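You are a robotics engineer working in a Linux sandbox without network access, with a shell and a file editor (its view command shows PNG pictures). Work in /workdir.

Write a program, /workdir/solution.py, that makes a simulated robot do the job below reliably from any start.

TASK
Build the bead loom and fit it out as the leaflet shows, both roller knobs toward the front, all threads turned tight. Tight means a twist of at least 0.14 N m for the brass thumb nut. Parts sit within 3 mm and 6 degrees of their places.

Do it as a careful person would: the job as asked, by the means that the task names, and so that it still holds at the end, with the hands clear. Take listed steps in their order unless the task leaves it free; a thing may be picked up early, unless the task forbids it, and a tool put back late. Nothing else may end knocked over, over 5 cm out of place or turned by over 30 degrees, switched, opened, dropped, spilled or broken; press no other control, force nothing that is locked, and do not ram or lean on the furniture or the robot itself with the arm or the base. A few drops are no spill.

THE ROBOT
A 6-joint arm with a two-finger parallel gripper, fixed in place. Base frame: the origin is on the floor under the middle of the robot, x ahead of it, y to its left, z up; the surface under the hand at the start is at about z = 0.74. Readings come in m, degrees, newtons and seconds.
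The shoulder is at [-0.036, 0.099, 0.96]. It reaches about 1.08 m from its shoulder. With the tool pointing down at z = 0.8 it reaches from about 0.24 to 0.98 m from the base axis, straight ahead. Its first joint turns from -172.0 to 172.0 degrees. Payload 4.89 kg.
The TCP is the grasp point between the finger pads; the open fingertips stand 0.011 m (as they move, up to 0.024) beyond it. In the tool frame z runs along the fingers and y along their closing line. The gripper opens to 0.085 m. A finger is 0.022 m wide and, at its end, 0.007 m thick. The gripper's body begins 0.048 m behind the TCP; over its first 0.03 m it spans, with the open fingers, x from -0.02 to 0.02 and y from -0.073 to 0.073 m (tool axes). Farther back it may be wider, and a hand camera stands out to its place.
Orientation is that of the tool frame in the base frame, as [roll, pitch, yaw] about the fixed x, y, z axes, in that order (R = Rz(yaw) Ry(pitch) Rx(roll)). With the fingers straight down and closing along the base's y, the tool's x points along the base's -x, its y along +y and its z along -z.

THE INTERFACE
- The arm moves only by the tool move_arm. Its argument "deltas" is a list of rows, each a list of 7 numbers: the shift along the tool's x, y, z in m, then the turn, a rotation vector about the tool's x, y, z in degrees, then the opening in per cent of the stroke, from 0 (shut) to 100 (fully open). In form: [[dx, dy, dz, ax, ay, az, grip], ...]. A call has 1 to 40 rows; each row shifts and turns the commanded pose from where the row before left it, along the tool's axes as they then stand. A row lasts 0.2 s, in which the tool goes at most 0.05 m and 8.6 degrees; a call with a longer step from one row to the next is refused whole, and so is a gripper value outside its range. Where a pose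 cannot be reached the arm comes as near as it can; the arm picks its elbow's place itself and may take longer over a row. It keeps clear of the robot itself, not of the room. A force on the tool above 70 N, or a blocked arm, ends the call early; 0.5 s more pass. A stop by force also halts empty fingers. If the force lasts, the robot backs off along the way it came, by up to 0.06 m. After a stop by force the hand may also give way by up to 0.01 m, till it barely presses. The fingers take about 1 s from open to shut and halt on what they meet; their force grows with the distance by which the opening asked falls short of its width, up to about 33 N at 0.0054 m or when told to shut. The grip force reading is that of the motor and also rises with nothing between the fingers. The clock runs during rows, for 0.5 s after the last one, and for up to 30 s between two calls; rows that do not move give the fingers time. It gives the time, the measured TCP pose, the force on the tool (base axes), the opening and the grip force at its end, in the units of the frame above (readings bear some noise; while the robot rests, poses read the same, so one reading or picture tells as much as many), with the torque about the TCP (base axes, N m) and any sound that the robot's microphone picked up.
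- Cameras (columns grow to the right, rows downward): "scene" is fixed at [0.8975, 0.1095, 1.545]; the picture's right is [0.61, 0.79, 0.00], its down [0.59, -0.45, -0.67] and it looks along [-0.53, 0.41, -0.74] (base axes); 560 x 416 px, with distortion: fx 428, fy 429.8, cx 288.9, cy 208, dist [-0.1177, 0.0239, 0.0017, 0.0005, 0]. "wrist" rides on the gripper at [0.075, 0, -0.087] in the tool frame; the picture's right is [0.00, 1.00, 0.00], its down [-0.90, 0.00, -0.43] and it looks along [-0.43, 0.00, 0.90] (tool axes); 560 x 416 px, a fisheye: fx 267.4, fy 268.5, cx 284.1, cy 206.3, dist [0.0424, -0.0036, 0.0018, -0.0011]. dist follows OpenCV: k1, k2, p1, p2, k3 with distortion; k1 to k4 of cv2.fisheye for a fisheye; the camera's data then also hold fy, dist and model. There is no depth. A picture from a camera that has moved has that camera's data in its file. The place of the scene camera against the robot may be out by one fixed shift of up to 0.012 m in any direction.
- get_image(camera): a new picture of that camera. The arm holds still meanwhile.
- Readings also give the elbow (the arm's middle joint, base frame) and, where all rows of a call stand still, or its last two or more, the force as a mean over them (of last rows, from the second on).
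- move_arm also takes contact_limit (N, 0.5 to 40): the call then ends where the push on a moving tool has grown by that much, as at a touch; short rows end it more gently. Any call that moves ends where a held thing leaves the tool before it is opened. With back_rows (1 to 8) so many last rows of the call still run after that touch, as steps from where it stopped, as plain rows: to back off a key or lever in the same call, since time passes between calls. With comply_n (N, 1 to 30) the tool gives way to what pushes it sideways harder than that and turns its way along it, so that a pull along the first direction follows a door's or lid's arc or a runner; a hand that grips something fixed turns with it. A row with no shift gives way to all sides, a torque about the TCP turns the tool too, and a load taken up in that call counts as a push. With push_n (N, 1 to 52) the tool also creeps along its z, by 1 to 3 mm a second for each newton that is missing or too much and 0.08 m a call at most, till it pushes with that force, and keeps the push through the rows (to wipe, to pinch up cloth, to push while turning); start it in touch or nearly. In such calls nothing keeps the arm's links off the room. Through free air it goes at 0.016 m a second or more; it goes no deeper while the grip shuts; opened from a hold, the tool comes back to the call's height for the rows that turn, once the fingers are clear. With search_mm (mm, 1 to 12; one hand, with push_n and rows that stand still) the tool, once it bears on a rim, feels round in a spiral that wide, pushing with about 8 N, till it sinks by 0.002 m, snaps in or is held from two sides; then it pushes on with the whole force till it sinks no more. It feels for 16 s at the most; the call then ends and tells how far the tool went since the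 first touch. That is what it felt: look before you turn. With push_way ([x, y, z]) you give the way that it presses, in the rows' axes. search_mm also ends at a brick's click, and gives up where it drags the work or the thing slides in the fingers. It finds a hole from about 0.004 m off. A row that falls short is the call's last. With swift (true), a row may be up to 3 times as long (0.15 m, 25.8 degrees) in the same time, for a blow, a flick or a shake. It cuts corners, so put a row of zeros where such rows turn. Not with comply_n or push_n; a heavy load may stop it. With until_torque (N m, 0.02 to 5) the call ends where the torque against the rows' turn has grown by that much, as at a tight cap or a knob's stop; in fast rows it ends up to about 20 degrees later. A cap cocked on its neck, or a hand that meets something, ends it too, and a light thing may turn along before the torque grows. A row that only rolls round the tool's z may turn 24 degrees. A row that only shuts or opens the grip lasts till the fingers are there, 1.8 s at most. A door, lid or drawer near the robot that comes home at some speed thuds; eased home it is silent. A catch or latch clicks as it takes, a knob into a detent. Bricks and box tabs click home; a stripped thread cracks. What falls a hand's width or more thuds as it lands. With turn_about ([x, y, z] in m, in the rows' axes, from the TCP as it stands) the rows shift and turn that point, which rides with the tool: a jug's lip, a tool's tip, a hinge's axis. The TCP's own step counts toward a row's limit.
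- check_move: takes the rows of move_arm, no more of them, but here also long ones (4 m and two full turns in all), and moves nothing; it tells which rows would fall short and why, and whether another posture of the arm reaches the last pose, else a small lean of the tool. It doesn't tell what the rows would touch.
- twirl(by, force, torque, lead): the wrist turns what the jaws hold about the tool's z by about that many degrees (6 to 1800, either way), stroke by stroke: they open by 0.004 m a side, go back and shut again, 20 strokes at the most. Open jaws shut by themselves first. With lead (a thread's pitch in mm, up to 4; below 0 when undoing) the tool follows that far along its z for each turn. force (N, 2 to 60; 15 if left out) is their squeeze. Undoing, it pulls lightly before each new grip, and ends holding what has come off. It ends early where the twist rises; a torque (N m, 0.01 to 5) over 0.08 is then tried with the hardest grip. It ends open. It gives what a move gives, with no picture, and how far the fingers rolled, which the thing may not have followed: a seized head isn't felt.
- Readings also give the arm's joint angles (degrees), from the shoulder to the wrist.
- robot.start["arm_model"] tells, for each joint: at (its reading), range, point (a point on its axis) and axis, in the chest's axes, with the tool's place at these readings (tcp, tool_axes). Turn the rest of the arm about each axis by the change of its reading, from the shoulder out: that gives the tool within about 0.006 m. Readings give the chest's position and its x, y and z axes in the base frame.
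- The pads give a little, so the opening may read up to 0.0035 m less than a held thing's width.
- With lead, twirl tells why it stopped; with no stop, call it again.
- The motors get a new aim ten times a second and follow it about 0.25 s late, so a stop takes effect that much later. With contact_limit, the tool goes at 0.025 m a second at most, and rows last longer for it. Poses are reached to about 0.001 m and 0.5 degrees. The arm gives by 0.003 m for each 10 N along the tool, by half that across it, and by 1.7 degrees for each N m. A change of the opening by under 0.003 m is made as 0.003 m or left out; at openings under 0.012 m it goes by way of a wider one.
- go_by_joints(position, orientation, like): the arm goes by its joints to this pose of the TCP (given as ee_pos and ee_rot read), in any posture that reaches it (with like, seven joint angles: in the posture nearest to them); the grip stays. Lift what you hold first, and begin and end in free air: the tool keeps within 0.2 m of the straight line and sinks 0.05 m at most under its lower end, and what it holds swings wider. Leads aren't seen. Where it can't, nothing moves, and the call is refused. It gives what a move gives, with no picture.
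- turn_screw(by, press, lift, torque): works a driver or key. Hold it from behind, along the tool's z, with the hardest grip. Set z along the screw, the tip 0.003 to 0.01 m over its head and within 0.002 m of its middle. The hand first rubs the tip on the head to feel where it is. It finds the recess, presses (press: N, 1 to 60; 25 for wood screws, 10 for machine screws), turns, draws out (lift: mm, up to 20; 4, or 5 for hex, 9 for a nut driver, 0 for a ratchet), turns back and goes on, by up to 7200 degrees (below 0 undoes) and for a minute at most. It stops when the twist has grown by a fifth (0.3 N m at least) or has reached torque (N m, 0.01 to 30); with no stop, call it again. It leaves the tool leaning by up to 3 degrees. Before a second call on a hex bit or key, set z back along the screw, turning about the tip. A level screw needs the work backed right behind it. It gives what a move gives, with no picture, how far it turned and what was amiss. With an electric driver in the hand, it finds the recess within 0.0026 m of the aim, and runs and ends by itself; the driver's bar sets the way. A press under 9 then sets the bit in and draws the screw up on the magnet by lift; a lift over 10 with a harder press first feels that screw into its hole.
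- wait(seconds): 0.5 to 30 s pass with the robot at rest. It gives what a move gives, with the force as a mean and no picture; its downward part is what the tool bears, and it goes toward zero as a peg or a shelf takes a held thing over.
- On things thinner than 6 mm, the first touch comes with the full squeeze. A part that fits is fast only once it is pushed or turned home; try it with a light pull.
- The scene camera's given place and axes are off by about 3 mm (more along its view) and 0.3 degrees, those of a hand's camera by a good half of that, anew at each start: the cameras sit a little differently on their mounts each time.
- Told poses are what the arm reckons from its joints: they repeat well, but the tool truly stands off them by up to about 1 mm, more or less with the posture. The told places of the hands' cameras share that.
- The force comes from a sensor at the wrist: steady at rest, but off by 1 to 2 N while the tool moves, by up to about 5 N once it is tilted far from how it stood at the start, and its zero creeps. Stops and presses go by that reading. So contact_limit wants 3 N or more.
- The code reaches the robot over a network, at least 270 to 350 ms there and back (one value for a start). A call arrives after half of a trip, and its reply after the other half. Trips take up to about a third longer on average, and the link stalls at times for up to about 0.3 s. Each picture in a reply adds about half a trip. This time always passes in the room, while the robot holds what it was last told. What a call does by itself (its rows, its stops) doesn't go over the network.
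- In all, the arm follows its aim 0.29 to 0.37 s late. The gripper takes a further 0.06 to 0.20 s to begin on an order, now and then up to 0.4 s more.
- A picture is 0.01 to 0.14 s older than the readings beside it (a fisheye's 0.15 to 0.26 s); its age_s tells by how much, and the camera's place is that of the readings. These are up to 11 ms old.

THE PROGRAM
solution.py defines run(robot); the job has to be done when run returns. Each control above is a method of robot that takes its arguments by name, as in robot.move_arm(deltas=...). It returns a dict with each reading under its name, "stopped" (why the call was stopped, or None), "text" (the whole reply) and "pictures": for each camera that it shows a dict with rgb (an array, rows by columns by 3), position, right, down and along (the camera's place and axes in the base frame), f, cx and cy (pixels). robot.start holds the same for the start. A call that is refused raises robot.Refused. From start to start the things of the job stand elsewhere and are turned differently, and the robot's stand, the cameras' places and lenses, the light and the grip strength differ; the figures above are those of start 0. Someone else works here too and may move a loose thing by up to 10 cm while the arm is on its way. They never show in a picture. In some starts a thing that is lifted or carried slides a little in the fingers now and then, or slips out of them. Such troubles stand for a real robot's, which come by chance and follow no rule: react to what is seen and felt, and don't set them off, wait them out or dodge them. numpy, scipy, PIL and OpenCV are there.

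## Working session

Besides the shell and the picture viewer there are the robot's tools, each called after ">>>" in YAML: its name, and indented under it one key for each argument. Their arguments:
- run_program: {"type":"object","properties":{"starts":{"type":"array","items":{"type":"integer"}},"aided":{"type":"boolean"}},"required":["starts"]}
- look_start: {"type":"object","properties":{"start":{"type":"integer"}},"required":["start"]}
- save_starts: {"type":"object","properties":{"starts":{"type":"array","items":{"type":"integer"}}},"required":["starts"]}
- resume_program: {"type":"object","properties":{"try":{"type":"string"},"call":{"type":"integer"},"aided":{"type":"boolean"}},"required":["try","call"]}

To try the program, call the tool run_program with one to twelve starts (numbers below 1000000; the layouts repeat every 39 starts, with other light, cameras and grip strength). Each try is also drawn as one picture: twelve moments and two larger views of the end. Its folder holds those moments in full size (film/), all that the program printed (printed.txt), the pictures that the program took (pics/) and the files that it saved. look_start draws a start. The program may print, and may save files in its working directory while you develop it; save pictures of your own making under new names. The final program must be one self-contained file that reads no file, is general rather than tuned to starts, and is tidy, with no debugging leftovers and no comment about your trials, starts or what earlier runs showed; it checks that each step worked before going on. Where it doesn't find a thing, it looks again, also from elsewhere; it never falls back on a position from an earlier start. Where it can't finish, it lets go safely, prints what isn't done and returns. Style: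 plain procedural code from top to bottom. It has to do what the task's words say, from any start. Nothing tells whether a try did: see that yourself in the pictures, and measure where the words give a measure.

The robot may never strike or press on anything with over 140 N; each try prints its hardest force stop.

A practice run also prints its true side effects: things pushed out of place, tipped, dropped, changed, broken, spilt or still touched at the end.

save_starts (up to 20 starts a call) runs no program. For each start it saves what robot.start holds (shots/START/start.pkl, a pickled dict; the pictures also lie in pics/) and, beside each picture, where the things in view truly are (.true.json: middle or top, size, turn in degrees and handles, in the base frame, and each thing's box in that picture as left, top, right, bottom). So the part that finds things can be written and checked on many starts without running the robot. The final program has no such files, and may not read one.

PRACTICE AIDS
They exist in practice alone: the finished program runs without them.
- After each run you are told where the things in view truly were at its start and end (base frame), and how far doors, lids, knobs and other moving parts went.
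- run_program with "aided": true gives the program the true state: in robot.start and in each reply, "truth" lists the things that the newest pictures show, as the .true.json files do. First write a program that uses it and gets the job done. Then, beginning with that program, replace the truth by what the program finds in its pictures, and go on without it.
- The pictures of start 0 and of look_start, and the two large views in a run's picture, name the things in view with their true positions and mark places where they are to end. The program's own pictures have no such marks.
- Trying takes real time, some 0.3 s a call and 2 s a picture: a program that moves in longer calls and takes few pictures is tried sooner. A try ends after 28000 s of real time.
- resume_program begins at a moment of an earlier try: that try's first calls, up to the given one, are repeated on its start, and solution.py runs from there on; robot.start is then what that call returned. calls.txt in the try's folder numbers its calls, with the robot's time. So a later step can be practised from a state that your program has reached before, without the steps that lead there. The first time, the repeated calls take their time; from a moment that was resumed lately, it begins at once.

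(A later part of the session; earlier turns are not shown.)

```bash
cd /workdir && cat src/job.py
```

```text
# ---------------------------------------------------------------- handling the parts

QUICK, GENTLE, CREEP = 0.005, 0.0015, 0.001
SEATED, PROBES, THINKING, MOST_SETBACKS = 0.0025, 12, 15, 6


def track_load():
    """Bring the held thing's pose up to date."""
    arm.held.pose = arm.pose @ arm.hold


def load_lost():
    return arm.held and arm.grip == 0 and arm.gap < 0.6 * arm.width


def lift_clear():
    """Lift the held thing off its seat or from between its neighbours."""
    thing = arm.held
    track_load()
    body, points = carry(thing.pose, SHAPES[thing.name].points), obstacles()
    beside = points[cKDTree(body[:, :2]).query(points[:, :2])[0] < 0.008]
    height = max(0.025, beside[:, 2].max(initial=0) + 0.008 - body[:, 2].min())
    reply = move(raised(arm.pose, 0.015), raised(arm.pose, height), pace=[0.004, 0.012])
    track_load()
    if reply["stopped"]:
        raise Setback(f"the {thing.name} did not come up")


def pick_up(thing, plan):
    """Grip a thing as planned and lift it clear."""
    arm.grip = min(100, 100 * (plan.width + 2 * plan.slack) / STROKE)
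    travel(backed_off(thing.pose @ plan.grasp, APPROACH))
    view = snap()
    T, score = relocate(thing, view, [0.002, 0.002, 0.0002, 0.003, 0.003, 0.05], 0.005)
    log("pick", thing.name, round(score, 2), difference(thing.pose, T) * 1e3)  # dev
    if score < 0.25 or room_to_work(T @ plan.grasp, plan.width, plan.slack, APPROACH, obstacles(thing)) < 0:
        raise Setback(f"the {thing.name} is not where it was")
    thing.pose, goal = T, T @ plan.grasp
    twins = [glimpse(thing, view, [0.001] * 3 + [0.01] * 3, NARROW, guess=T @ twin)[1] for twin in SHAPES[thing.name].twins]
    log("   twins", np.round(twins, 2)) if len(twins) > 1 else None  # dev
    if max(twins) > 1.1 * twins[0] and not thing.studied:
        raise Setback(f"the {thing.name} seems to lie another way round")
    check_neighbours(view, thing)
    thing.studied = False
    world.failed_grips.append(goal)
    move(backed_off(goal, APPROACH - 0.006), backed_off(goal, 0.003), goal, pace=[QUICK, QUICK, GENTLE], contact_limit=4)
    if distance(arm.pose, goal) > 0.003:
        raise Setback(f"the fingers met something on their way to the {thing.name}")
    set_jaws(0)
    log("   gap", arm.gap, round(plan.width, 4), difference(goal, arm.pose) * 1e3)  # dev
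    if not plan.width - 0.004 < arm.gap < plan.width + 0.002:
        raise Setback(f"the fingers did not close squarely on the {thing.name}")
    ideal = inverse(plan.grasp)
    arm.hold = nudged(ideal, difference(ideal, inverse(arm.pose) @ thing.pose) * [1, 0, 1, 0, 1, 0])
    arm.held, arm.width = thing, plan.width
    lift_clear()
    world.failed_grips.pop()


def check_hold(view):
    """See how the held thing sits in the fingers now: as gripped, slid along the pads, or swung between them."""
    thing, across = arm.held, arm.pose[:3, 1]
    down = unit(across * across[2] - Z)
    pads = pose(carry(arm.pose, (fingertip(arm.width) - 0.006) * Z), np.transpose([np.cross(across, down), across, down]))
    track_load()
    cases = [(1, 0, 0, 0)] + [(0.95, 0, drop, 0) for drop in (3, 6, 10)] + [(0.6, side, 0, 0) for side in (-4, 4)] \
        + [(0.5, 0, drop, pitch) for drop in (0, 5) for pitch in (-15, -6, 6, 15)]
    tried = []
    for trust, side, drop, pitch in cases:
        guess = pads @ shift(side * MM, 0, drop * MM) @ turn(Y, pitch) @ inverse(pads) @ thing.pose
        give = [0.003 if side else 0.0003, 0.0003, 0.003 if trust < 1 else 0.0003, 0.005, 0.1 if pitch else 0.004, 0.005]
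        T, score = glimpse(thing, view, give, WIDE if pitch else NARROW, pads, guess)
        tried.append((trust * score, score, T))
    _, score, thing.pose = max(tried, key=lambda t: t[0])
    log("hold", thing.name, np.round([t[1] for t in tried], 2), difference(arm.hold, inverse(arm.pose) @ thing.pose) * 1e3)  # dev
    arm.hold = inverse(arm.pose) @ thing.pose
    return score


def let_go():
    """Open the fingers a little and draw them back."""
    arm.held = None
    set_jaws(max(arm.gap, arm.width) + 2 * RELEASE + MM)
    move(backed_off(arm.pose, 0.015), backed_off(arm.pose, APPROACH), pace=[QUICK, 0.012])


def set_down(goal):
    """Put the held thing down at a pose."""
    thing = arm.held
    travel(raised(goal @ inverse(arm.hold), APPROACH - 0.015))
    view = snap()
    check_hold(view)
    check_neighbours(view, thing)
    T = goal @ inverse(arm.hold)
    if room_to_work(T, arm.width, RELEASE, APPROACH, obstacles()) < 0:
        raise Setback(f"the {thing.name} has slid in the fingers")
    move(raised(T, 0.02), raised(T, 0.005), raised(T, -0.004), pace=[QUICK, QUICK, CREEP], contact_limit=3.5)
    log("   down", difference(T, arm.pose) * 1e3)  # dev
    if distance(arm.pose, T) > 0.006:
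        raise Setback(f"the {thing.name} met something on its way down")
    let_go()
    thing.pose, thing.studied = goal, True


def put_aside():
    """Put the held thing down on a free place, in whatever way the grip allows."""
    thing, points = arm.held, obstacles()
    for up in [upright_axis(thing.name)] + lying_axes(thing):
        for goal in resting_places(thing, up):
            T = goal @ inverse(arm.hold)
            if angle(T[:3, 2], -Z) < 65 and room_to_work(T, arm.width, RELEASE, APPROACH, points) > 0.003:
                return set_down(goal)
    lay_down()


def lay_down():
    """Lower the held thing until it touches, over a free place if there is a way to one, and let it go."""
    thing = arm.held
    for goal in resting_places(thing, lying_axes(thing)[0]):
        over = pose([*goal[:2, 3], 0.86], thing.pose[:3, :3]) @ inverse(arm.hold)
        if route(over):
            move(*route(over))
            break
    move(raised(arm.pose, TABLE - arm.pose[2, 3]), pace=0.003, contact_limit=4)
    let_go()
    world.things.remove(thing)


# ---------------------------------------------------------------- building the loom

def check_loom(view, hosts=()):
    """Fit the bed, and the parts that make a seat, anew."""
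    T, score = relocate(world.bed, view, [0.003, 0.003, 0.0002, 0.001, 0.001, 0.02], 0.008)
    log("loom", round(score, 2), difference(world.bed.pose, T) * 1e3)  # dev
    if score < (0.4 if distance(T, world.bed.pose) > 0.002 else 0.25):
        raise Setback("the bed is not where it was")
    shift_bed(T)
    for host in hosts:
        host.part.pose, score = glimpse(host.part, view, [0.0004, 0.0004, 0.0001, 0.001, 0.001, 0.008], NARROW)
        log("   host", round(score, 2), difference(host.local, inverse(T) @ host.part.pose) * 1e3)  # dev


def lower(T, ledges, first=()):
    """Go by way of some poses down through T until the load bears, gently wherever it may catch."""
    height = (first[-1] if first else arm.pose)[2, 3] - T[2, 3]
    path, paces = list(first), [GENTLE] * len(first)
    stages = [stage for h in ledges if h > 0.01 for stage in ((h + 0.003, QUICK), (h - 0.006, GENTLE))]
    for h, pace in stages + [(0.01, QUICK), (-0.006, CREEP)]:
        if h < height:
            height = h
            path, paces = path + [raised(T, h)], paces + [pace]
    move(*path, pace=paces, contact_limit=4)
    log("   lowered", difference(T, arm.pose) * 1e3, arm.reply["contact_force"])  # dev
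    if load_lost():
        raise Setback(f"the {arm.held.name} has slipped out of the fingers")
    return arm.pose[2, 3] - T[2, 3]


def work_down(T, ledges, pivot):
    """Lower the tool to the pose T; where the load catches on a rim, lift it and try a little aside.

    pivot: the place of the upright axis about which the load may be turned. Gives whether it went home.
    """
    above, base, tries = lower(T, ledges), T, 0
    while above > SEATED and tries < PROBES:
        aside = 0.0004 * np.sqrt(tries) * turn(Z, 137.5 * tries)[:3, 0]
        twist = pose(pivot) @ turn(Z, (0, 1, -1)[tries % 3] * min(1.5, 0.2 * tries)) @ pose(-pivot)
        P = pose(aside) @ twist @ base
        before, above = above, lower(P, ledges, [raised(arm.aim, 0.0015), raised(P, above + 0.0015)])
        base, tries = (P, 0) if above < before - 0.004 else (base, tries + 1)
    return above <= SEATED


def roll_row(degrees):
    return [0.0] * 5 + [float(degrees), float(arm.grip)]


def roll(degrees, **options):
    """Turn the tool about its own z, with a light push."""
    count = int(abs(degrees) / 24) + 1
    return note(arm.robot.move_arm(deltas=[roll_row(degrees / count)] * count, push_n=5, **options))


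def free_roll(T):
    """The first and last reading of the last joint between which the hand has room to roll at the pose T."""
    points, now = obstacles(), np.degrees(joints_for(T)[5])
    free = [a for a in range(-165, 166, 15) if posture(T @ turn(Z, a - now)) is not None
            and hand_room(T @ turn(Z, a - now), arm.width + 2 * RELEASE, points) > MM]
    runs = np.split(free, np.flatnonzero(np.diff(free) > 15) + 1)
    longest = max(runs, key=len)
    if len(longest) < 3:
        raise Setback("the hand has no room to turn the nut")
    return longest[0], longest[-1]


def regrip(T, degrees):
    """Open the fingers, roll back about the tool pose T until the last joint reads so, and shut them."""
    back = degrees - np.degrees(arm.joints[5])
    count = int(abs(back) / 24) + 1
    here = T @ turn(Z, bearing(T[:3, :3].T @ arm.aim[:3, 0]))
    arm.grip = 100 * (arm.width + 2 * RELEASE) / STROKE
    rows = [roll_row(0), row(arm.aim, here)] + [roll_row(back / count)] * count
    arm.grip = 0
    return note(arm.robot.move_arm(deltas=rows + [roll_row(0)]), here @ turn(Z, back))


def screw_down(place):
    """Turn a nut, which stands on its rod, down stroke by stroke until it is tight."""
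    arm.width = PINCHES["nut"][0][1]
    T = pose(carry(seat_pose(place), (fingertip(arm.width) - 0.002) * Z), turn(Y, 180)[:3, :3])
    first, last = free_roll(T)
    T = T @ turn(Z, np.clip(np.degrees(arm.joints[5]), first, last) - np.degrees(joints_for(T)[5]))
    arm.grip = 100 * (arm.width + 2 * RELEASE) / STROKE
    travel(raised(T, APPROACH - 0.005))
    move(raised(T, 0.022), raised(T, 0.01), T, pace=[QUICK, 0.003, QUICK], contact_limit=4)
    if distance(arm.pose, T) > 0.003:
        raise Setback("the fingers met something on their way to the nut")
    turned, twist = 0, 0
    while twist < TIGHT:
        if turned > THREAD_TURN + 1000:
            raise Setback("the nut turns without getting tight")
        if turned == 0 or np.degrees(arm.joints[5]) > last - 8:
            idle = np.clip(regrip(T, first)["torque"][2], 0, 0.03)
            if abs(arm.gap - arm.width) > 0.003:
                raise Setback("the nut is not on its rod")
        start = np.degrees(arm.joints[5])
        if twist > 0.06:
            twist = roll(4)["torque"][2] - idle
        else:
            twist = 0.08 * bool(roll(last - start, until_torque=0.08)["stopped"])
        turned += max(4, np.degrees(arm.joints[5]) - start)
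        log("   turned", round(turned), round(twist, 2), arm.reply["torque"], arm.reply["contact_force"])  # dev
    let_go()
    place.done, place.part.pose = True, seat_pose(place)


def seat_part(place, goal):
    """Put the held thing into its seat, at about this pose, and see that it sits there."""
    thing, hover = arm.held, place.ledges[0] + HOVER
    heading, thread = inverse(seat_pose(place)) @ goal, THREAD * (thing.name == "nut")
    travel(raised(goal @ inverse(arm.hold), hover + 0.004))
    for _ in range(3):
        view = snap()
        sure = check_hold(view) > 0.25
        check_loom(view, place.hosts)
        goal = seat_pose(place) @ heading
        T = goal @ inverse(arm.hold)
        if not sure or room_to_work(T, arm.width, RELEASE, hover, obstacles()) < 0 or angle(T[:3, 2], -Z) > 12:
            raise Setback(f"the {thing.name} has slid in the fingers")
        move(raised(T, hover), pace=0.003)
        if work_down(raised(T, thread), place.ledges - thread, carry(goal, CHEEK_BORE * (thing.name == "cheek"))):
            break
        move(raised(arm.aim, T[2, 3] + hover + 0.004 - arm.pose[2, 3]), pace=QUICK)
    else:
        raise Setback(f"the {thing.name} did not go into its seat")
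    let_go()
    thing.pose, place.part = raised(goal, thread), thing


def confirm(place):
    """See that a part sits in its seat, now that the fingers are off it."""
    view, thing = snap(), place.part
    check_loom(view)
    T, score = glimpse(thing, view, [0.0007, 0.0007, 0.003, 0.03, 0.03, 0.03])
    log("seated", thing.name, round(score, 2), difference(thing.pose, T) * 1e3)  # dev
    if score < 0.25 or not sits(place, T, 0.0035):
        raise Setback(f"the {thing.name} does not seem to sit right")


def gap_between(thing, name, T):
    """The level distance between a thing and a part of this name at the pose T."""
    body = carry(T, SHAPES[name].points)
    return cKDTree(body[:, :2]).query(carry(thing.pose, SHAPES[thing.name].edges)[:, :2])[0].min()


def next_move(place):
    """The part to handle next for this seat, the plan for it, and whether that seats it."""
    goal = seat_pose(place)
    things = sorted(loose_parts(place.name), key=lambda t: angle(t.pose[:3, :3] @ upright_axis(t.name), Z))
    in_the_way = [t for t in loose_parts() if gap_between(t, place.name, goal) < 0.008]
    things = [t for t in things if t in in_the_way] or things
    if all(t in things[:1] for t in in_the_way):
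        for planner, thing in itertools.product((plan_seating, plan_righting, plan_turning), things):
            world.deadline = time.process_time() + THINKING
            plan = planner(thing, place)
            if plan:
                return thing, plan, planner is plan_seating
    crowding = {t: min(gap_between(t, place.name, T) for T in [goal] + [s.pose for s in things if s is not t])
                for t in loose_parts()}
    for thing in sorted(crowding, key=lambda t: crowding[t] - (t in in_the_way)):
        world.deadline = time.process_time() + THINKING
        plan = crowding[thing] < 0.07 and plan_set_down(thing, [upright_axis(thing.name)] + lying_axes(thing))
        if plan:
            return thing, plan, False
    raise Setback(f"there is no way to take a {place.name}")


def free_hand():
    """Get the hand empty and clear of things, whatever went before."""
    for put in (put_aside, put_aside, lay_down):
        stand()
        if load_lost():
            world.things.remove(arm.held)
            arm.held = None
        if arm.held:
            try:
                lift_clear()
                put()
            except Setback as setback:
                print("Setback:", setback)
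                log("SETBACK in free_hand", setback)  # dev
    if arm.grip == 0:
        set_jaws(arm.gap + 2 * RELEASE + MM)
    if arm.pose[2, 3] < CRUISE - 0.05:
        move(backed_off(arm.pose, APPROACH), pace=0.008)


def recover(place, effort):
    """After a setback at a seat: free the hand and look at how things stand."""
    spot = arm.pose[:3, 3]
    free_hand()
    if place.part or effort > 1 or np.linalg.norm(spot[:2] - world.bed.pose[:2, 3]) < 0.2:
        review_seat(place, review_loom())
        place.done &= bool(place.part)
    if not place.part:
        review(spot, 0.15)
    if missing():
        review(spot, 2, 0.11 + 0.02 * effort, 2 + effort // 2)


def advance(place, wary):
    """Take the next step toward having this seat filled."""
    if not place.part:
        if not loose_parts(place.name):
            raise Setback(f"a {place.name} was not found")
        thing, plan, seats = next_move(place)
        log("PLAN", seats, thing.name, thing.pose[:3, 3], round(plan.merit, 2), round(plan.width, 4), plan.grasp[:3, 3] * 1e3, "lean", round(angle((thing.pose @ plan.grasp)[:3, 2], -Z)), round(angle((plan.goal @ plan.grasp)[:3, 2], -Z)), plan.goal[:3, 3])  # dev
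        if not thing.studied and (wary or not seats or thing.name == "comb"):
            return look_closely(thing)
        pick_up(thing, plan)
        if not seats:
            return set_down(plan.goal)
        seat_part(place, plan.goal)
        confirm(place)
    if place.name == "nut" and place not in NO_SCREW:
        screw_down(place)
        confirm(place)
    place.done = True


def fill(place):
    """Bring a part to this seat, trying anew after each setback."""
    setbacks = recovered = 0
    for _ in range(40):
        try:
            if recovered < setbacks:
                recovered = setbacks
                recover(place, setbacks)
            if not place.done:
                advance(place, setbacks > 0)
            if place.done:
                return
        except (Setback, arm.robot.Refused) as setback:
            print("Setback:", setback)
            log("SETBACK", setback)  # dev
            setbacks += 1
            if setbacks > MOST_SETBACKS:
                break
    raise Setback(f"the {place.name} could not be put in place")


def check_work():
    """Look the loom over; take note of the seats whose parts are gone."""
    views = review_loom()
    for place in SEATS:
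        found = inspect_seat(place, views)
        log("FINAL", place.name, round(found.score, 2), sits(place, found.pose, 0.003))  # dev


NO_SCREW = NUTS[1:]


def run(robot):
    arm.robot = robot
    arm.robot = Counted(robot)  # dev
    try:
        if not restore():  # dev
            learn_arm(robot.start)
            note(robot.start)
            take_stock(survey_table())
            if missing():
                review(world.bed.pose[:3, 3], 2, 0.14, 4)
        for place in SEATS:
            if not place.done:
                checkpoint()  # dev
                fill(place)
        checkpoint()  # dev
        check_work()
    except (Setback, robot.Refused) as setback:
        print("Stopping:", setback)
        log("STOP", setback)  # dev
        free_hand()
    undone = [place.name for place in SEATS if not place.done]
    print("Not done: " + ", ".join(undone) if undone else "The loom is built.")
```

```bash
cd /workdir && cat src/plan.py src/track.py src/devlog.py
```

```text
# ---------------------------------------------------------------- the leaflet's steps

POCKET, RECESS, HOLE, SLOT, PEG, ROD, ROD_SHOULDER = 5, 6, 13, 7, 24, 82, 51
THREAD, THREAD_TURN, TIGHT = 0.0063, 2160, 0.2
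CHEEK_TOP = 63 - POCKET
BRIDGE_TOP = CHEEK_TOP + 12
OUTWARD = {1: np.eye(4), -1: turn(Z, 180)}
KNOB_FRONT = pose(axes=np.transpose([Z, X, Y]))
AXLE_REST, CHEEK_BORE = np.array([13, 0, 19.3]) * MM, -16 * MM * X


def seat(name, at, ledges, sunk=0, axes=np.eye(4), hosts=()):
    """A part's place in the bed's axes (mm).

    ledges: how far above its place the part may catch on the loom, the highest first.
    sunk: how much of its foot the fingers have to leave free.
    """
    return Record(name=name, local=pose(np.array(at) * MM) @ axes, ledges=np.array(ledges) * MM, sunk=sunk * MM,
                  hosts=hosts, part=None, done=False)


FITTINGS = [seat("tin", (0, -25, 13 - RECESS), [RECESS], RECESS), seat("needle case", (46, 44, 30 - HOLE), [HOLE], HOLE),
            seat("blue spool", (0, 44, 18), [PEG]), seat("red spool", (-46, 44, 18), [PEG])]
CHEEKS = {(x, y): seat("cheek", (108 * x, 42 * y, CHEEK_TOP - 31.5), np.add([ROD, ROD_SHOULDER, 0], POCKET), POCKET, OUTWARD[x])
          for x, y in CORNERS}
ROLLERS = [seat("roller", (121 * x, 0, CHEEK_TOP - 12), [24, 15], 0, KNOB_FRONT, [CHEEKS[x, -1], CHEEKS[x, 1]])
           for x in OUTWARD]
BRIDGES = {x: seat("bridge", (108.5 * x, 0, CHEEK_TOP + 6), [ROD - CHEEK_TOP], 0, OUTWARD[x]) for x in OUTWARD}
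NUTS = [seat("nut", (92 * x, 42 * y, BRIDGE_TOP + 7), [ROD - BRIDGE_TOP], 2.5) for x, y in CORNERS]
COMBS = [seat("comb", (92 * x, 0, BRIDGE_TOP + 11 - SLOT), [SLOT], SLOT + 1, OUTWARD[x], [BRIDGES[x]]) for x in OUTWARD]
SEATS = [*FITTINGS, *CHEEKS.values(), *ROLLERS, *BRIDGES.values(), *NUTS, *COMBS]


def seat_pose(place):
    """Where a part is to sit, going by the bed or by the parts that take it."""
    T = world.bed.pose @ place.local
    if place.name == "roller":
        front, back = (carry(host.part.pose, AXLE_REST) for host in place.hosts)
        return pose([*(front + back)[:2] / 2, T[2, 3]], swing(T[:3, 2], (back - front) * [1, 1, 0])[:3, :3] @ T[:3, :3])
    if place.name == "comb":
        return place.hosts[0].part.pose @ inverse(place.hosts[0].local) @ place.local
    return T


def sits(place, T, tolerance):
    """Whether a part at this pose is in its seat; a nut may stand anywhere on its thread."""
    error = inverse(world.bed.pose @ place.local) @ T
    if place.name == "nut" and not place.done:
        error[2, 3] -= np.clip(error[2, 3], 0, THREAD)
    heading = {"cheek": error[:3, 0], "bridge": error[:3, 0], "comb": np.abs(error[:3, 0])}.get(place.name, X)
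    return np.linalg.norm(error[:3, 3]) < tolerance and max(angle(error[:3, 2], Z), angle(heading, X)) < 5.5


def upright_axis(name):
    return X if name == "roller" else Z


def plan_seating(thing, place):
    """The best way to take a thing straight to its seat, if it stands upright."""
    if angle(thing.pose[:3, :3] @ upright_axis(thing.name), Z) > (25 if thing.name == "bridge" else 5):
        return None
    step = {"cheek": 360, "bridge": 360, "roller": 360, "comb": 180}.get(thing.name, 30)
    goals = [seat_pose(place) @ turn(Z, heading) for heading in range(0, 360, step)]
    return plan_transfer(thing, goals, place)


def plan_righting(thing, place):
    """The best way to set a thing down upright, so that it can be seated from there."""
    return plan_set_down(thing, [upright_axis(thing.name)], lambda t: plan_seating(t, place))


def lying_axes(thing):
    """The axes that could point up if a thing were put down about as it lies; the nearest first."""
    axes = [X] if thing.name == "roller" else [X, Z, -Z] if SHAPES[thing.name].solids[0].round else [X, -X, Y, -Y, Z, -Z]
    return sorted(axes, key=lambda axis: -thing.pose[2, :3] @ axis)[:-1] or axes


def plan_turning(thing, place):
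    """The best way to put a thing down so that it can be set upright from there."""
    return plan_set_down(thing, lying_axes(thing), lambda t: plan_righting(t, place))


# ---------------------------------------------------------------- keeping track of the parts

def seated_parts():
    return [place.part for place in SEATS if place.part]


def loose_parts(name=None):
    return [t for t in world.things if t.name in PARTS and name in (None, t.name) and t not in seated_parts()]


def besides(thing):
    return [t for t in world.things if t is not thing]


def missing():
    counts = {name: count - sum(t.name == name for t in world.things) for name, count in PARTS.items()}
    return {name: count for name, count in counts.items() if count}


def seek(views, places, effort):
    """Seek the missing parts at these places."""
    for name, count in missing().items():
        found = [t for t in search(name, views, places[:, :2], count, world.things, effort) if t.score > SURE]
        log("found", name, *[f"{t.score:.2f} {t.pose[:3, 3]} {angle(t.pose[:3, 2], Z):.0f}" for t in found])  # dev
        world.things += found
        if name in HOLDERS and not any(t.name == HOLDERS[name] for t in world.things):
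            world.things += [Record(name=HOLDERS[name], pose=t.pose) for t in found]


def take_stock(views):
    """Find the fixtures and the parts of the kit."""
    views += look_over(work_area(0.1, 0.04), 0.91, 3)
    places = work_area(0.11, 0.004)
    world.things += [t for t in search("comb block", views, places[:, :2], 1, world.things) if t.score > SURE]
    for effort in (1, 4):
        seek(views, places, effort)


def look_closely(thing):
    """Look at a part from near by and fit it anew; forget it if it is not there."""
    place = thing.pose[:3, 3]
    views = look_over(place + 0.015 * np.array([0 * X, X, -X, Y, -Y]), max(0.85, place[2] + 0.08), 4)
    world.things = besides(thing)
    tried = [polish(examine(thing.name, thing.pose, views, world.things), views, world.things)]
    tried += search(thing.name, views, lattice(place, 0.02, 0.002), 1, world.things, 2)
    best = max(tried, key=lambda t: t.score)
    log("close", thing.name, np.array([t.score for t in tried]), difference(thing.pose, best.pose)[:3] * 1e3, round(angle(best.pose[:3, 2], Z)))  # dev
    if best.score < SURE:
        raise Setback(f"the {thing.name} is not where it was")
    best.studied = True
    world.things.append(best)


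def review(place, radius, margin=0.11, effort=2):
    """Look over the work area round a place; fit the loose parts there anew and seek the missing ones."""
    coarse, fine = (spots[np.linalg.norm(spots[:, :2] - place[:2], axis=1) < radius]
                    for spots in (work_area(margin, min(0.04, radius / 5)), work_area(margin, 0.004)))
    if not len(coarse):
        return
    views = look_over(coarse, 0.91, 3 + effort // 4)
    for thing in loose_parts():
        if np.linalg.norm(thing.pose[:2, 3] - place[:2]) < radius:
            again = examine(thing.name, thing.pose, views, besides(thing))
            again = again if again.score > 0.9 * thing.score else polish(again, views, besides(thing))
            log("   refit", thing.name, round(again.score, 2), difference(thing.pose, again.pose)[:3] * 1e3) if again.score < 0.4 or distance(again.pose, thing.pose) > 0.002 else None  # dev
            if again.score < SURE:
                world.things.remove(thing)
            elif not thing.studied or distance(again.pose, thing.pose) > 0.0015:
                vars(thing).update(vars(again))
    seek(views, fine, effort)


def shift_bed(T):
    """Take a new pose for the bed, with all that sits on it."""
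    change = T @ inverse(world.bed.pose)
    for thing in [world.bed] + seated_parts():
        thing.pose = change @ thing.pose


def review_loom():
    """Find the bed anew; give the views of it."""
    bed = world.bed
    views = look_round(bed.pose[:3, 3], 0.96, 5)
    best = examine("bed", bed.pose, views, seated_parts())
    if best.score < 0.45:
        starts = guesses("bed", (Z, 180), views, lattice(bed.pose[:3, 3], 0.13, 0.006), 6, [])
        best = max([best] + [examine("bed", T, views, []) for T in starts], key=lambda t: t.score)
    log("review loom", round(best.score, 2), difference(bed.pose, best.pose) * 1e3)  # dev
    shift_bed(best.pose if best.pose[:3, 0] @ bed.pose[:3, 0] > 0 else best.pose @ turn(Z, 180))
    return views


def inspect_seat(place, views):
    """The part that the views show in this seat or caught above it, with its score."""
    others, goal, tried = besides(place.part), seat_pose(place), []
    for height in [0, *place.ledges, THREAD]:
        T = fit(place.name, raised(goal, height), views, others, np.array([0.003] * 3 + [0.05] * 3))
        T = fit(place.name, best_twin(place.name, T, views, others), views, others, reaches=(3, 2, 1.5))
        score = support(place.name, T, views, others) * max(0, 1 - 4 * overlap(place.name, T, others))
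        tried.append(Record(name=place.name, pose=tidied(place.name, T), score=score, studied=True, doubted=False))
    log("   seat", place.name, np.round([t.score for t in tried], 2), difference(goal, max(tried, key=lambda t: t.score).pose) * 1e3)  # dev
    return max(tried, key=lambda t: t.score * (1.1 if sits(place, t.pose, 0.003) else 1))


def review_seat(place, views):
    """See whether a seat's part has gone in, is caught above it, or is not there."""
    found = inspect_seat(place, views)
    world.things, place.part = besides(place.part), None
    if found.score > SURE and place.name in missing():
        world.things.append(found)
        place.part = found if sits(place, found.pose, 0.003) else None


def glimpse(thing, view, give, reaches=(6, 5, 4, 3, 2, 2, 1.5), frame=None, guess=None):
    """A thing's pose as one view refines it, and how well that view bears it out."""
    others = besides(thing)
    T = fit(thing.name, thing.pose if guess is None else guess, [view], others, np.array(give), reaches, frame)
    return T, support(thing.name, T, [view], others)


def relocate(thing, view, give, spread):
    """Like glimpse, but if the view is in doubt also from poses some way off on the same level."""
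    best, score = glimpse(thing, view, give)
    twist = spread / max(0.05, SHAPES[thing.name].radius)
    for k in range(12 if score < 0.55 else 0):
        step = np.r_[(spread if k % 2 else spread / 2) * turn(Z, 30 * k)[:3, 0], 0, 0, twist * (k % 3 - 1)]
        T, other = glimpse(thing, view, give, guess=nudged(thing.pose, step))
        if other > 1.05 * score:
            best, score = T, other
    return best, score


def check_neighbours(view, thing):
    """Make sure that the loose parts round a thing are still where they were seen."""
    for other in loose_parts():
        if other is not thing and distance(other.pose, thing.pose) < 0.16:
            if len(visible_edges(other.name, other.pose, view, besides(other))[0]) > 40:
                score = glimpse(other, view, [0.001] * 3 + [0.03] * 3, NARROW)[1]
                log("   neighbour", other.name, round(score, 2)) if score < 0.25 else None  # dev
                if score < 0.1 and not other.doubted:
                    other.doubted = True
                    raise Setback(f"a {other.name} near by has been moved")


import pickle as _pk, time as _tm, os as _os
_t0, _n = _tm.time(), [0]
RESUME, WALL = None, 8500
def log(*a):
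    np.set_printoptions(precision=1 if 0 else 4, suppress=True, linewidth=200)
    a = [np.round(x, 1) if isinstance(x, np.ndarray) and x.shape == (6,) else x for x in a]
    line = f"[{getattr(arm, 'time', 0):6.1f} {_tm.time() - _t0:5.0f} #{getattr(getattr(arm, 'robot', None), 'n', 0)} p{_n[0]}] " + " ".join(str(x) for x in a).replace("\n", " | ")
    if isinstance(getattr(arm, 'robot', None), Counted) and not _os.environ.get('STUB'):
        with open('log.txt', 'a') as f: f.write(line + "\n")
    else: print(line, flush=True)
def _state():
    w = dict(vars(world)); v = w['sample_view']; w['sample_view'] = Record(**{**vars(v), 'maps': None, 'image': None, 'grey': None})
    return _pk.dumps(_plain(({k: x for k, x in vars(arm).items() if k != 'robot'}, w, [s.part for s in SEATS], [s.done for s in SEATS]), {}))
def _plain(x, seen):
    if isinstance(x, Record):
        if id(x) not in seen:
            seen[id(x)] = d = {'__r': 1}
            d.update({k: _plain(v, seen) for k, v in vars(x).items()})
        return seen[id(x)]
    if isinstance(x, dict): return {k: _plain(v, seen) for k, v in x.items()}
    if isinstance(x, (list, tuple)): return type(x)(_plain(v, seen) for v in x)
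    return x
def _rich(x, seen):
    if isinstance(x, dict) and '__r' in x:
        if id(x) not in seen:
            seen[id(x)] = r = Record()
            vars(r).update({k: _rich(v, seen) for k, v in x.items() if k != '__r'})
        return seen[id(x)]
    if isinstance(x, dict): return {k: _rich(v, seen) for k, v in x.items()}
    if isinstance(x, (list, tuple)): return type(x)(_rich(v, seen) for v in x)
    return x
def _load(b):
    a, w, parts, *done = _rich(_pk.loads(b), {})
    vars(arm).update(a); vars(world).update(w)
    for s, p, d in zip(SEATS, parts, done[0] if done else parts): s.part, s.done = p, bool(d)
def record(view):
    _n[0] += 1
    if _os.environ.get('STUB'): return
    with open('shots.pkl', 'ab') as f:
        _pk.dump((arm.robot.last, arm.gap, arm.robot.n, world.mount_error, [(t.name, t.pose) for t in world.things], arm.held and (world.things.index(arm.held), arm.hold), arm.robot.truth), f)
def checkpoint():
    if not _os.environ.get('STUB'): open(f'state{arm.robot.n}.pkl', 'wb').write(_state())
    log('CHECKPOINT', sum(s.done for s in SEATS), 'rss', __import__('resource').getrusage(0).ru_maxrss // 1024, 'cpu', round(_tm.process_time()))
def restore():
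    if RESUME:
        _load(open(f'/workdir/runs/{RESUME[0]}/state{RESUME[1]}.pkl', 'rb').read()); arm.robot.n = RESUME[1]; arm.aim = getattr(arm, 'aim', arm.pose); world.deadline = np.inf; stand()
    return RESUME
class Counted:
    def __init__(self, robot):
        __import__('resource').setrlimit(0, (3000, 3000))
        self.robot, self.n, self.Refused, self.start, self.truth = robot, 0, robot.Refused, robot.start, None
    def __getattr__(self, name):
        def call(**k):
            self.n += 1
            if _tm.time() - _t0 > WALL: log('WALL'); raise SystemExit
            r = getattr(self.robot, name)(**k)
            if name == 'get_image':
                c = dict(r['pictures']['wrist']); c['rgb'] = cv2.imencode('.png', c['rgb'])[1]; self.last = c
            self.truth = r.get('truth', self.truth)
            return r
        return call
```

```bash
cd /workdir && cat src/kit.py src/kin.py src/mot.py
```

```text
# ---------------------------------------------------------------- the kit (models in mm)

TABLE = 0.74
PINE, WALNUT, FELT, BRASS, RED, BLUE, TEAL, PINK, PLAIN, TOOTHED, BLACK, ANY = range(12)
# Per colour: hue and its spread (degrees), least and greatest saturation (log-RGB), greatest brightness.
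PALETTE = np.array([[-55, 10, 0.2, 0.58, 999], [-32, 11, 0.12, 0.6, 999], [113, 35, 0.04, 0.18, 999],
                    [-76, 10, 0.48, 4, 999], [-2, 12, 0.55, 4, 999], [120, 15, 0.3, 4, 999],
                    [180, 20, 0.3, 4, 999], [25, 13, 0.28, 4, 999], [0, 1e4, -1, 0.1, 999],
                    [0, 1e4, -1, 0.2, 999], [0, 1e4, -1, 0.2, 80]], np.float32)
TOOTH_PITCH = 0.00286
BOARDS = ("bed", "tray", "comb block")
PARTS = {"roller": 2, "bridge": 2, "cheek": 4, "tin": 1, "red spool": 1, "blue spool": 1,
         "needle case": 1, "nut": 4, "comb": 2}
TWO_ENDED = ("red spool", "blue spool")
HOLDERS = {"roller": "chocks", "needle case": "ring"}
STROKE = 0.085
CORNERS = list(itertools.product((-1, 1), (1, -1)))
HALF_UP = unit([1, 0, 1])

SHAPES = {
    "bed": model([block(PINE, (291.5, 135.5, 19.5), (0, 0, -10.25))]
                 + [drum(ANY, 5.4, 87, (92 * x, 42 * y, 38)) for x, y in CORNERS]
                 + [drum(PINE, 5.6, 24, (x, 44, 11.5)) for x in (-46, 0)],
                 [block(ANY, (59, 20.5, 5.5), (108 * x, 42 * y, -3.25)) for x, y in CORNERS]
                 + [drum(ANY, 46.9, 5.5, (0, -25, -3.25)), drum(ANY, 15.6, 12.5, (46, 44, -6.75))],
                 4, [(Z, 180)], [Z], -19),
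    "tray": model([block(PINE, (220, 260, 8)), block(FELT, (212, 252, 0.1), (0, 0, 4.05))],
                  [], 7, [(Z, 180)], [], -3.9),
    "comb block": model([block(PINE, (80, 70, 8))],
                        [block(ANY, (7.5, 50, 6), (22.5 * x, 0, 1)) for x in (-1, 1)], 3, [(Z, 180)]),
    "ring": model([drum(PINE, 24.5, 14, (0, 0, -23))], [drum(ANY, 16.5, 14, (0, 0, -23))]),
    "chocks": model([block(PINE, (12, 4.5, 6), (-6, 14.5 * y, 29 * z)) for y, z in CORNERS]),
    "cheek": model([block(PINE, (56.7, 17.7, 62.8))],
                   [drum(ANY, 6.7, 62.8, (-16, 0, 0)), block(ANY, (8.7, 17.7, 15.6), (13, 0, 23.6))],
                   2.5, [(Z, 180), (Y, 180), (X, 180), (unit([0, 5, 2]), 360)], [X, Y, Z]),
    "bridge": model([block(WALNUT, (52.7, 101.7, 11.6))],
                    [block(ANY, (33, 67.3, 11.6), (9.85, 0, 0)), block(ANY, (6.8, 49.4, 9), (-16.5, 0, 1.3))]
                    + [drum(ANY, 6.8, 11.6, (-16.5, 42 * y, 0)) for y in (-1, 1)], 2.5, [(Z, 360)], [X]),
    "roller": model([drum(WALNUT, 24, 64), drum(ANY, 6.6, 103.6, (0, 0, -0.2)), drum(TEAL, 22.7, 14, (0, 0, -59))],
                    [], 2.5, [(X, 360)]),
    "comb": model([block(ANY, (5.9, 48, 18.5), (0, 0, -1.75)), block(TOOTHED, (5.9, 48, 3.5), (0, 0, 9.25))],
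                  [], 2, [(Z, 180), (X, 360)]),
    "tin": model([drum(PINK, 43.6, 17.9, (0, 0, -4.05)), drum(PLAIN, 45.3, 7.8, (0, 0, 8.8)),
                  drum(ANY, 35.5, 0.1, (0, 0, 12.75))], [], 2.5, [(Z, 0), (unit([1, 0, 3]), 360)]),
    "needle case": model([drum(BRASS, 13.8, 44.2, (0, 0, -7.9)), drum(BLACK, 14.1, 15, (0, 0, 21.7))],
                         [], 2, [(Z, 0), (X, 360)]),
    "nut": model([drum(BRASS, 21.2, 10, (0, 0, 1.7)), drum(BRASS, 14, 3.6, (0, 0, -5.1))],
                 [drum(ANY, 6.1, 13.6, (0, 0, -0.1))], 2, [(Z, 0), (-Z, 0), (X, 360)], [X]),
}
for spool, thread in (("red spool", RED), ("blue spool", BLUE)):
    SHAPES[spool] = model([drum(thread, 24.7, 31)] + [drum(PINE, 26, 2.2, (0, 0, z)) for z in (-16.6, 16.6)],
                          [drum(ANY, 6.8, 35.4)], 2, [(Z, 0), (X, 180), (HALF_UP, 360)])


def fingertip(gap):
    """How far the fingertips stand beyond the TCP at this opening."""
    return np.sqrt(0.0575 ** 2 - (gap / 2 - 0.0055) ** 2) - 0.0339


def hand_blocks(gap):
    """The fingers, their links and the palm in tool axes, as (low corner, high corner)."""
    y, z = gap / 2 / MM, fingertip(gap) / MM
    wide = max(y + 32, 64)
    side = [((-11, y, z - 38), (11, y + 7.5, z)),
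            ((-8, y + 7, z - 38), (8, y + 13, z - 9)),
            ((-14, y + 1, z - 58), (14, y + 17, z - 37)),
            ((-14, y + 17, z - 58), (14, y + 32, z - 44)),
            ((-20, min(y, 14), -90), (20, wide, z - 56))]
    other = [((a[0], -b[1], a[2]), (b[0], -a[1], b[2])) for a, b in side]
    return np.array(side + other + [((-32, -38, -90), (32, 38, -64))]) * MM


WRIST_BLOCKS = np.array([((-44, -44, -230), (44, 44, -90)), ((30, -30, -140), (104, 30, -70))]) * MM


# ---------------------------------------------------------------- the arm's kinematics

# Against the first joint's angle: the least angle of the second at which the elbow clears the mast.
ELBOW_CLEAR = [0, 40, 75, 90, 110, 120], [-25, -16, -12, -7, 0, 12]

arm = Record(grip=100, held=None)


def learn_arm(start):
    """Take the joint axes of the arm, in the base frame, from the start's reading."""
    spec = start["arm_model"]
    chest = pose(start["chest position"], np.transpose(start["chest axes"]))
    arm.used = [i for i, (low, high) in enumerate(spec["range"]) if high > low]
    arm.home = np.radians(spec["at"])[arm.used]
    arm.limits = np.radians(spec["range"])[arm.used]
    arm.pivots = carry(chest, np.array(spec["point"])[arm.used])
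    arm.axes = unit(np.array(spec["axis"])[arm.used] @ chest[:3, :3].T)
    arm.tool = chest @ pose(spec["tcp"], Rotation.from_matrix(np.transpose(spec["tool_axes"])).as_matrix())


def forward(joints):
    """The tool's pose, and a point and the direction of each joint's axis."""
    turns = Rotation.from_rotvec(arm.axes * (joints - arm.home)[:, None]).as_matrix()
    T, pivots, axes = np.eye(4), [], []
    for R, pivot, axis in zip(turns, arm.pivots, arm.axes):
        pivots.append(carry(T, pivot))
        axes.append(T[:3, :3] @ axis)
        T = T @ pose(pivot - R @ pivot, R)
    return T @ arm.tool, np.array(pivots), np.array(axes)


def outward(T):
    """The level direction from the arm's first axis to a pose."""
    return unit((T[:3, 3] - arm.pivots[0]) * [1, 1, 0])


def joints_for(goal):
    """Joint angles for a tool pose in the start's posture, or None if it is out of easy reach."""
    wrist = goal @ shift(z=-(arm.tool[:3, 3] - arm.pivots[4]) @ arm.tool[:3, 2])
    if not 0.25 < np.linalg.norm(wrist[:3, 3] - arm.pivots[0]) < 0.93:
        return None
    joints = arm.home.copy()
    joints[0] += np.radians(bearing(outward(wrist)) - bearing(outward(arm.tool)))
    twist = forward(joints)[0][:3, :3].T @ goal[:3, :3]
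    joints[5] += np.arctan2(twist[1, 0] - twist[0, 1], twist[0, 0] + twist[1, 1])
    for _ in range(20):
        T, pivots, axes = forward(joints)
        error = difference(T, goal)
        if np.abs(error).max() < 5e-4:
            joints[5] = (joints[5] + np.pi) % (2 * np.pi) - np.pi
            spare = np.minimum(joints - arm.limits[:, 0], arm.limits[:, 1] - joints)
            easy = np.all(np.degrees(spare) > [5, 5, 12, 5, 5, 5]) and np.sin(joints[4]) > 0.4
            easy &= np.degrees(joints[1]) > np.interp(np.degrees(joints[0]), *ELBOW_CLEAR)
            easy &= np.linalg.norm((goal[:3, 3] - arm.pivots[0])[:2]) > 0.275
            return joints if easy else None
        J = np.hstack([np.cross(axes, T[:3, 3] - pivots), axes])
        step = np.linalg.solve(J @ J.T + 1e-5 * np.eye(6), J @ error)
        joints += step * min(1, 0.5 / np.abs(step).max())
    return None


def upright(x, y, z, facing):
    """The tool pointing down, its camera looking toward the bearing `facing`."""
    return shift(x, y, z) @ turn(Z, facing) @ turn(Y, 180)


# ---------------------------------------------------------------- keeping clear

BOX = np.array(list(itertools.product((0, 1), repeat=3)))
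LOW, CRUISE, HIGH = 0.825, 0.93, 1.14


def ground(points):
    """The height of the table, or of the board on it, under each point."""
    heights = np.full(points.shape[:-1], TABLE)
    for thing in world.things:
        if thing.name in BOARDS:
            board = SHAPES[thing.name].solids[0]
            over = np.all(np.abs(carry(inverse(thing.pose), points)[..., :2]) < board.half[:2] + MM, -1)
            heights = np.maximum(heights, over * (thing.pose[2, 3] + board.at[2] + board.half[2]))
    return heights


def obstacles(without=None):
    """Points on all that is known to stand on the table."""
    points = [world.tall]
    for thing in world.things:
        if thing is not without and thing is not arm.held:
            shape = SHAPES[thing.name]
            if thing.name != "tray":
                points.append(carry(thing.pose, shape.points))
    return np.vstack(points)


def room(T, blocks, points, over_ground=True):
    """How far blocks, riding on the pose T, stay from the points and the ground (0.02 at most)."""
    corners = carry(T, (blocks[:, :1] + BOX * (blocks[:, 1:] - blocks[:, :1])).reshape(-1, 3))
    near = np.all((points > corners.min(0) - 0.02) & (points < corners.max(0) + 0.02), 1)
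    local = carry(inverse(T), points[near])
    least = min(0.02, np.min(corners[:, 2] - ground(corners))) if over_ground else 0.02
    for low, high in blocks:
        least = min(least, np.maximum(low - local, local - high).max(1).min(initial=1))
    return least


def hand_room(T, gap, points):
    return min(room(T, hand_blocks(gap), points), room(T, WRIST_BLOCKS, points) - 0.005)


def posture(T):
    """Joint angles for a tool pose if the arm's links clear table, walls and leaflet there, else None."""
    joints = joints_for(T)
    if joints is None:
        return None
    pivots = forward(joints)[1]
    wrist = carry(T, -0.24 * Z)
    links = np.vstack([np.linspace(a, b, 6) for a, b in zip(pivots[2:5], [*pivots[3:5], wrist])])
    if links[:, 2].min() < TABLE + 0.14 or cdist(links, world.tall).min(initial=1) < 0.08:
        return None
    if T[2, 2] > -0.95 and cv2.pointPolygonTest(world.fence, tuple(wrist[:2]), True) < -0.13:
        return None
    return joints


def within_reach(T):
    """The pose, shifted toward the middle of the arm's reach as far as is needed; or None."""
    way = outward(T) * np.sign(0.6 - np.linalg.norm(T[:2, 3]))
    for step in np.arange(0, 0.2, 0.02):
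        if posture(pose(step * way) @ T) is not None:
            return pose(step * way) @ T
    return None


def between(A, B, pace, degrees):
    """Even steps from A to B, with B but without A."""
    step = difference(A, B)
    n = int(max(np.linalg.norm(step[:3]) / pace, np.degrees(np.linalg.norm(step[3:])) / degrees)) + 1
    return [nudged(A, step * k / n) for k in range(1, n + 1)]


def crossing(A, B, bow):
    """Poses from A to B that turn as the joints would, on a straight line or bowed like their arc."""
    first, last = joints_for(A), joints_for(B)
    if first is None or last is None:
        return [B]
    poses = []
    for t in np.linspace(0, 1, int(np.abs(last - first).max() / 0.3) + 2)[1:-1]:
        T, straight = forward(first + t * (last - first))[0], A[:3, 3] + t * (B[:3, 3] - A[:3, 3])
        poses.append(pose(straight + bow * (T[:3, 3] - straight) * [1, 1, 0], T[:3, :3]))
    return poses + [B]


def passable(path, points):
    """Whether the arm can follow these poses, from where it is, without touching anything."""
    bodies = [(np.eye(4), np.vstack([hand_blocks(arm.gap), hand_blocks(arm.grip * STROKE / 100), WRIST_BLOCKS]))]
    if arm.held:
        load = SHAPES[arm.held.name].points
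        bodies.append((arm.hold, np.array([(load.min(0), load.max(0))])))
    joints = arm.joints
    for A, B in zip([arm.pose] + path, path):
        for T in between(A, B, 0.03, 20):
            before, joints = joints, posture(T)
            if joints is None or abs(joints[5] - before[5]) > 2:
                return False
            at_end = min(np.linalg.norm(T[:2, 3] - end[:2, 3]) for end in (arm.pose, path[-1])) < 0.003
            if min(room(T @ frame, blocks, points) for frame, blocks in bodies) < (0.001 if at_end else 0.012):
                return False
    return True


def route(goal):
    """Poses that lead to the goal through free air, with a load no higher than need be; or None."""
    points, heights = obstacles(), [CRUISE, 0.89, 1.0, 1.1]
    if arm.held:
        hang = max(T[2, 3] - carry(T @ arm.hold, SHAPES[arm.held.name].edges)[:, 2].min() for T in (arm.pose, goal))
        heights = [LOW + max(hang, 0.025), LOW + 0.035 + max(hang, 0.025)] + heights
    elif min(arm.pose[2, 3], goal[2, 3]) > 0.84:
        heights = [0] + heights
    for height in heights:
        A, B = (within_reach(raised(T, max(0, height - T[2, 3]))) for T in (arm.pose, goal))
        if A is not None and B is not None:
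            for bow in (0.5, 0, 1, -0.5):
                path = [A] + crossing(A, B, bow) + [goal]
                if passable(path, points):
                    return path
    return None


# ---------------------------------------------------------------- moving

def note(reply, aim=None):
    """Take over the readings of a reply; `aim` is the commanded pose, unless the robot has set it anew."""
    arm.pose = pose(reply["ee_pos"], Rotation.from_euler("xyz", reply["ee_rot"], degrees=True).as_matrix())
    arm.aim = arm.pose if aim is None or reply["stopped"] else aim
    arm.joints = np.radians(reply["joint angles"])[arm.used]
    arm.gap = reply["finger_gap"]
    arm.time, arm.reply = reply["time"], {k: v for k, v in reply.items() if k != "pictures"}  # dev
    log("   HEARD", reply["heard"]) if reply.get("heard") else None  # dev
    return reply


def row(A, B):
    """The row that takes the tool from A to B."""
    step = difference(np.eye(4), inverse(A) @ B)
    return [*step[:3].tolist(), *np.degrees(step[3:]).tolist(), float(arm.grip)]


def move(*path, pace=0.045, **options):
    """Go through these poses on straight lines, at one pace (m a row) or one each; give the last reply."""
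    poses = [arm.aim]
    for goal, length in zip(path, np.broadcast_to(pace, len(path))):
        poses += between(poses[-1], goal, length, 8)
    for first in range(0, len(poses) - 1, 40):
        part = poses[first:first + 41]
        reply = note(arm.robot.move_arm(deltas=[row(A, B) for A, B in zip(part, part[1:])], **options), part[-1])
        if reply["stopped"]:
            log("   stopped:", reply["stopped"], reply["contact_force"]) if "as much as was asked" not in reply["stopped"] else None  # dev
            break
    return reply


def travel(goal):
    """Go to a pose through free air."""
    path = route(goal)
    if path is None:
        raise Setback("there is no free way for the arm")
    reply = move(*path)
    error = difference(goal, arm.pose)
    if not reply["stopped"] and 1 < max(np.linalg.norm(error[:3]) / 0.0018, np.linalg.norm(error[3:]) / 0.015) < 10:
        log("   off aim", error * 1e3)  # dev
        arm.aim = arm.pose
        reply = move(goal)
    if reply["stopped"] or distance(arm.pose, goal) > 0.005:
        log("   short:", reply["text"][:200], goal[:3, 3], np.degrees(joints_for(goal)))  # dev
        raise Setback(f"the arm did not arrive ({reply['stopped']})")


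def stand(rows=1):
    """Rows that don't move the tool."""
    return note(arm.robot.move_arm(deltas=[row(arm.aim, arm.aim)] * rows), arm.aim)


def set_jaws(gap):
    """Open or shut the fingers where they are."""
    arm.grip = min(100, 100 * gap / STROKE)
    stand()
```

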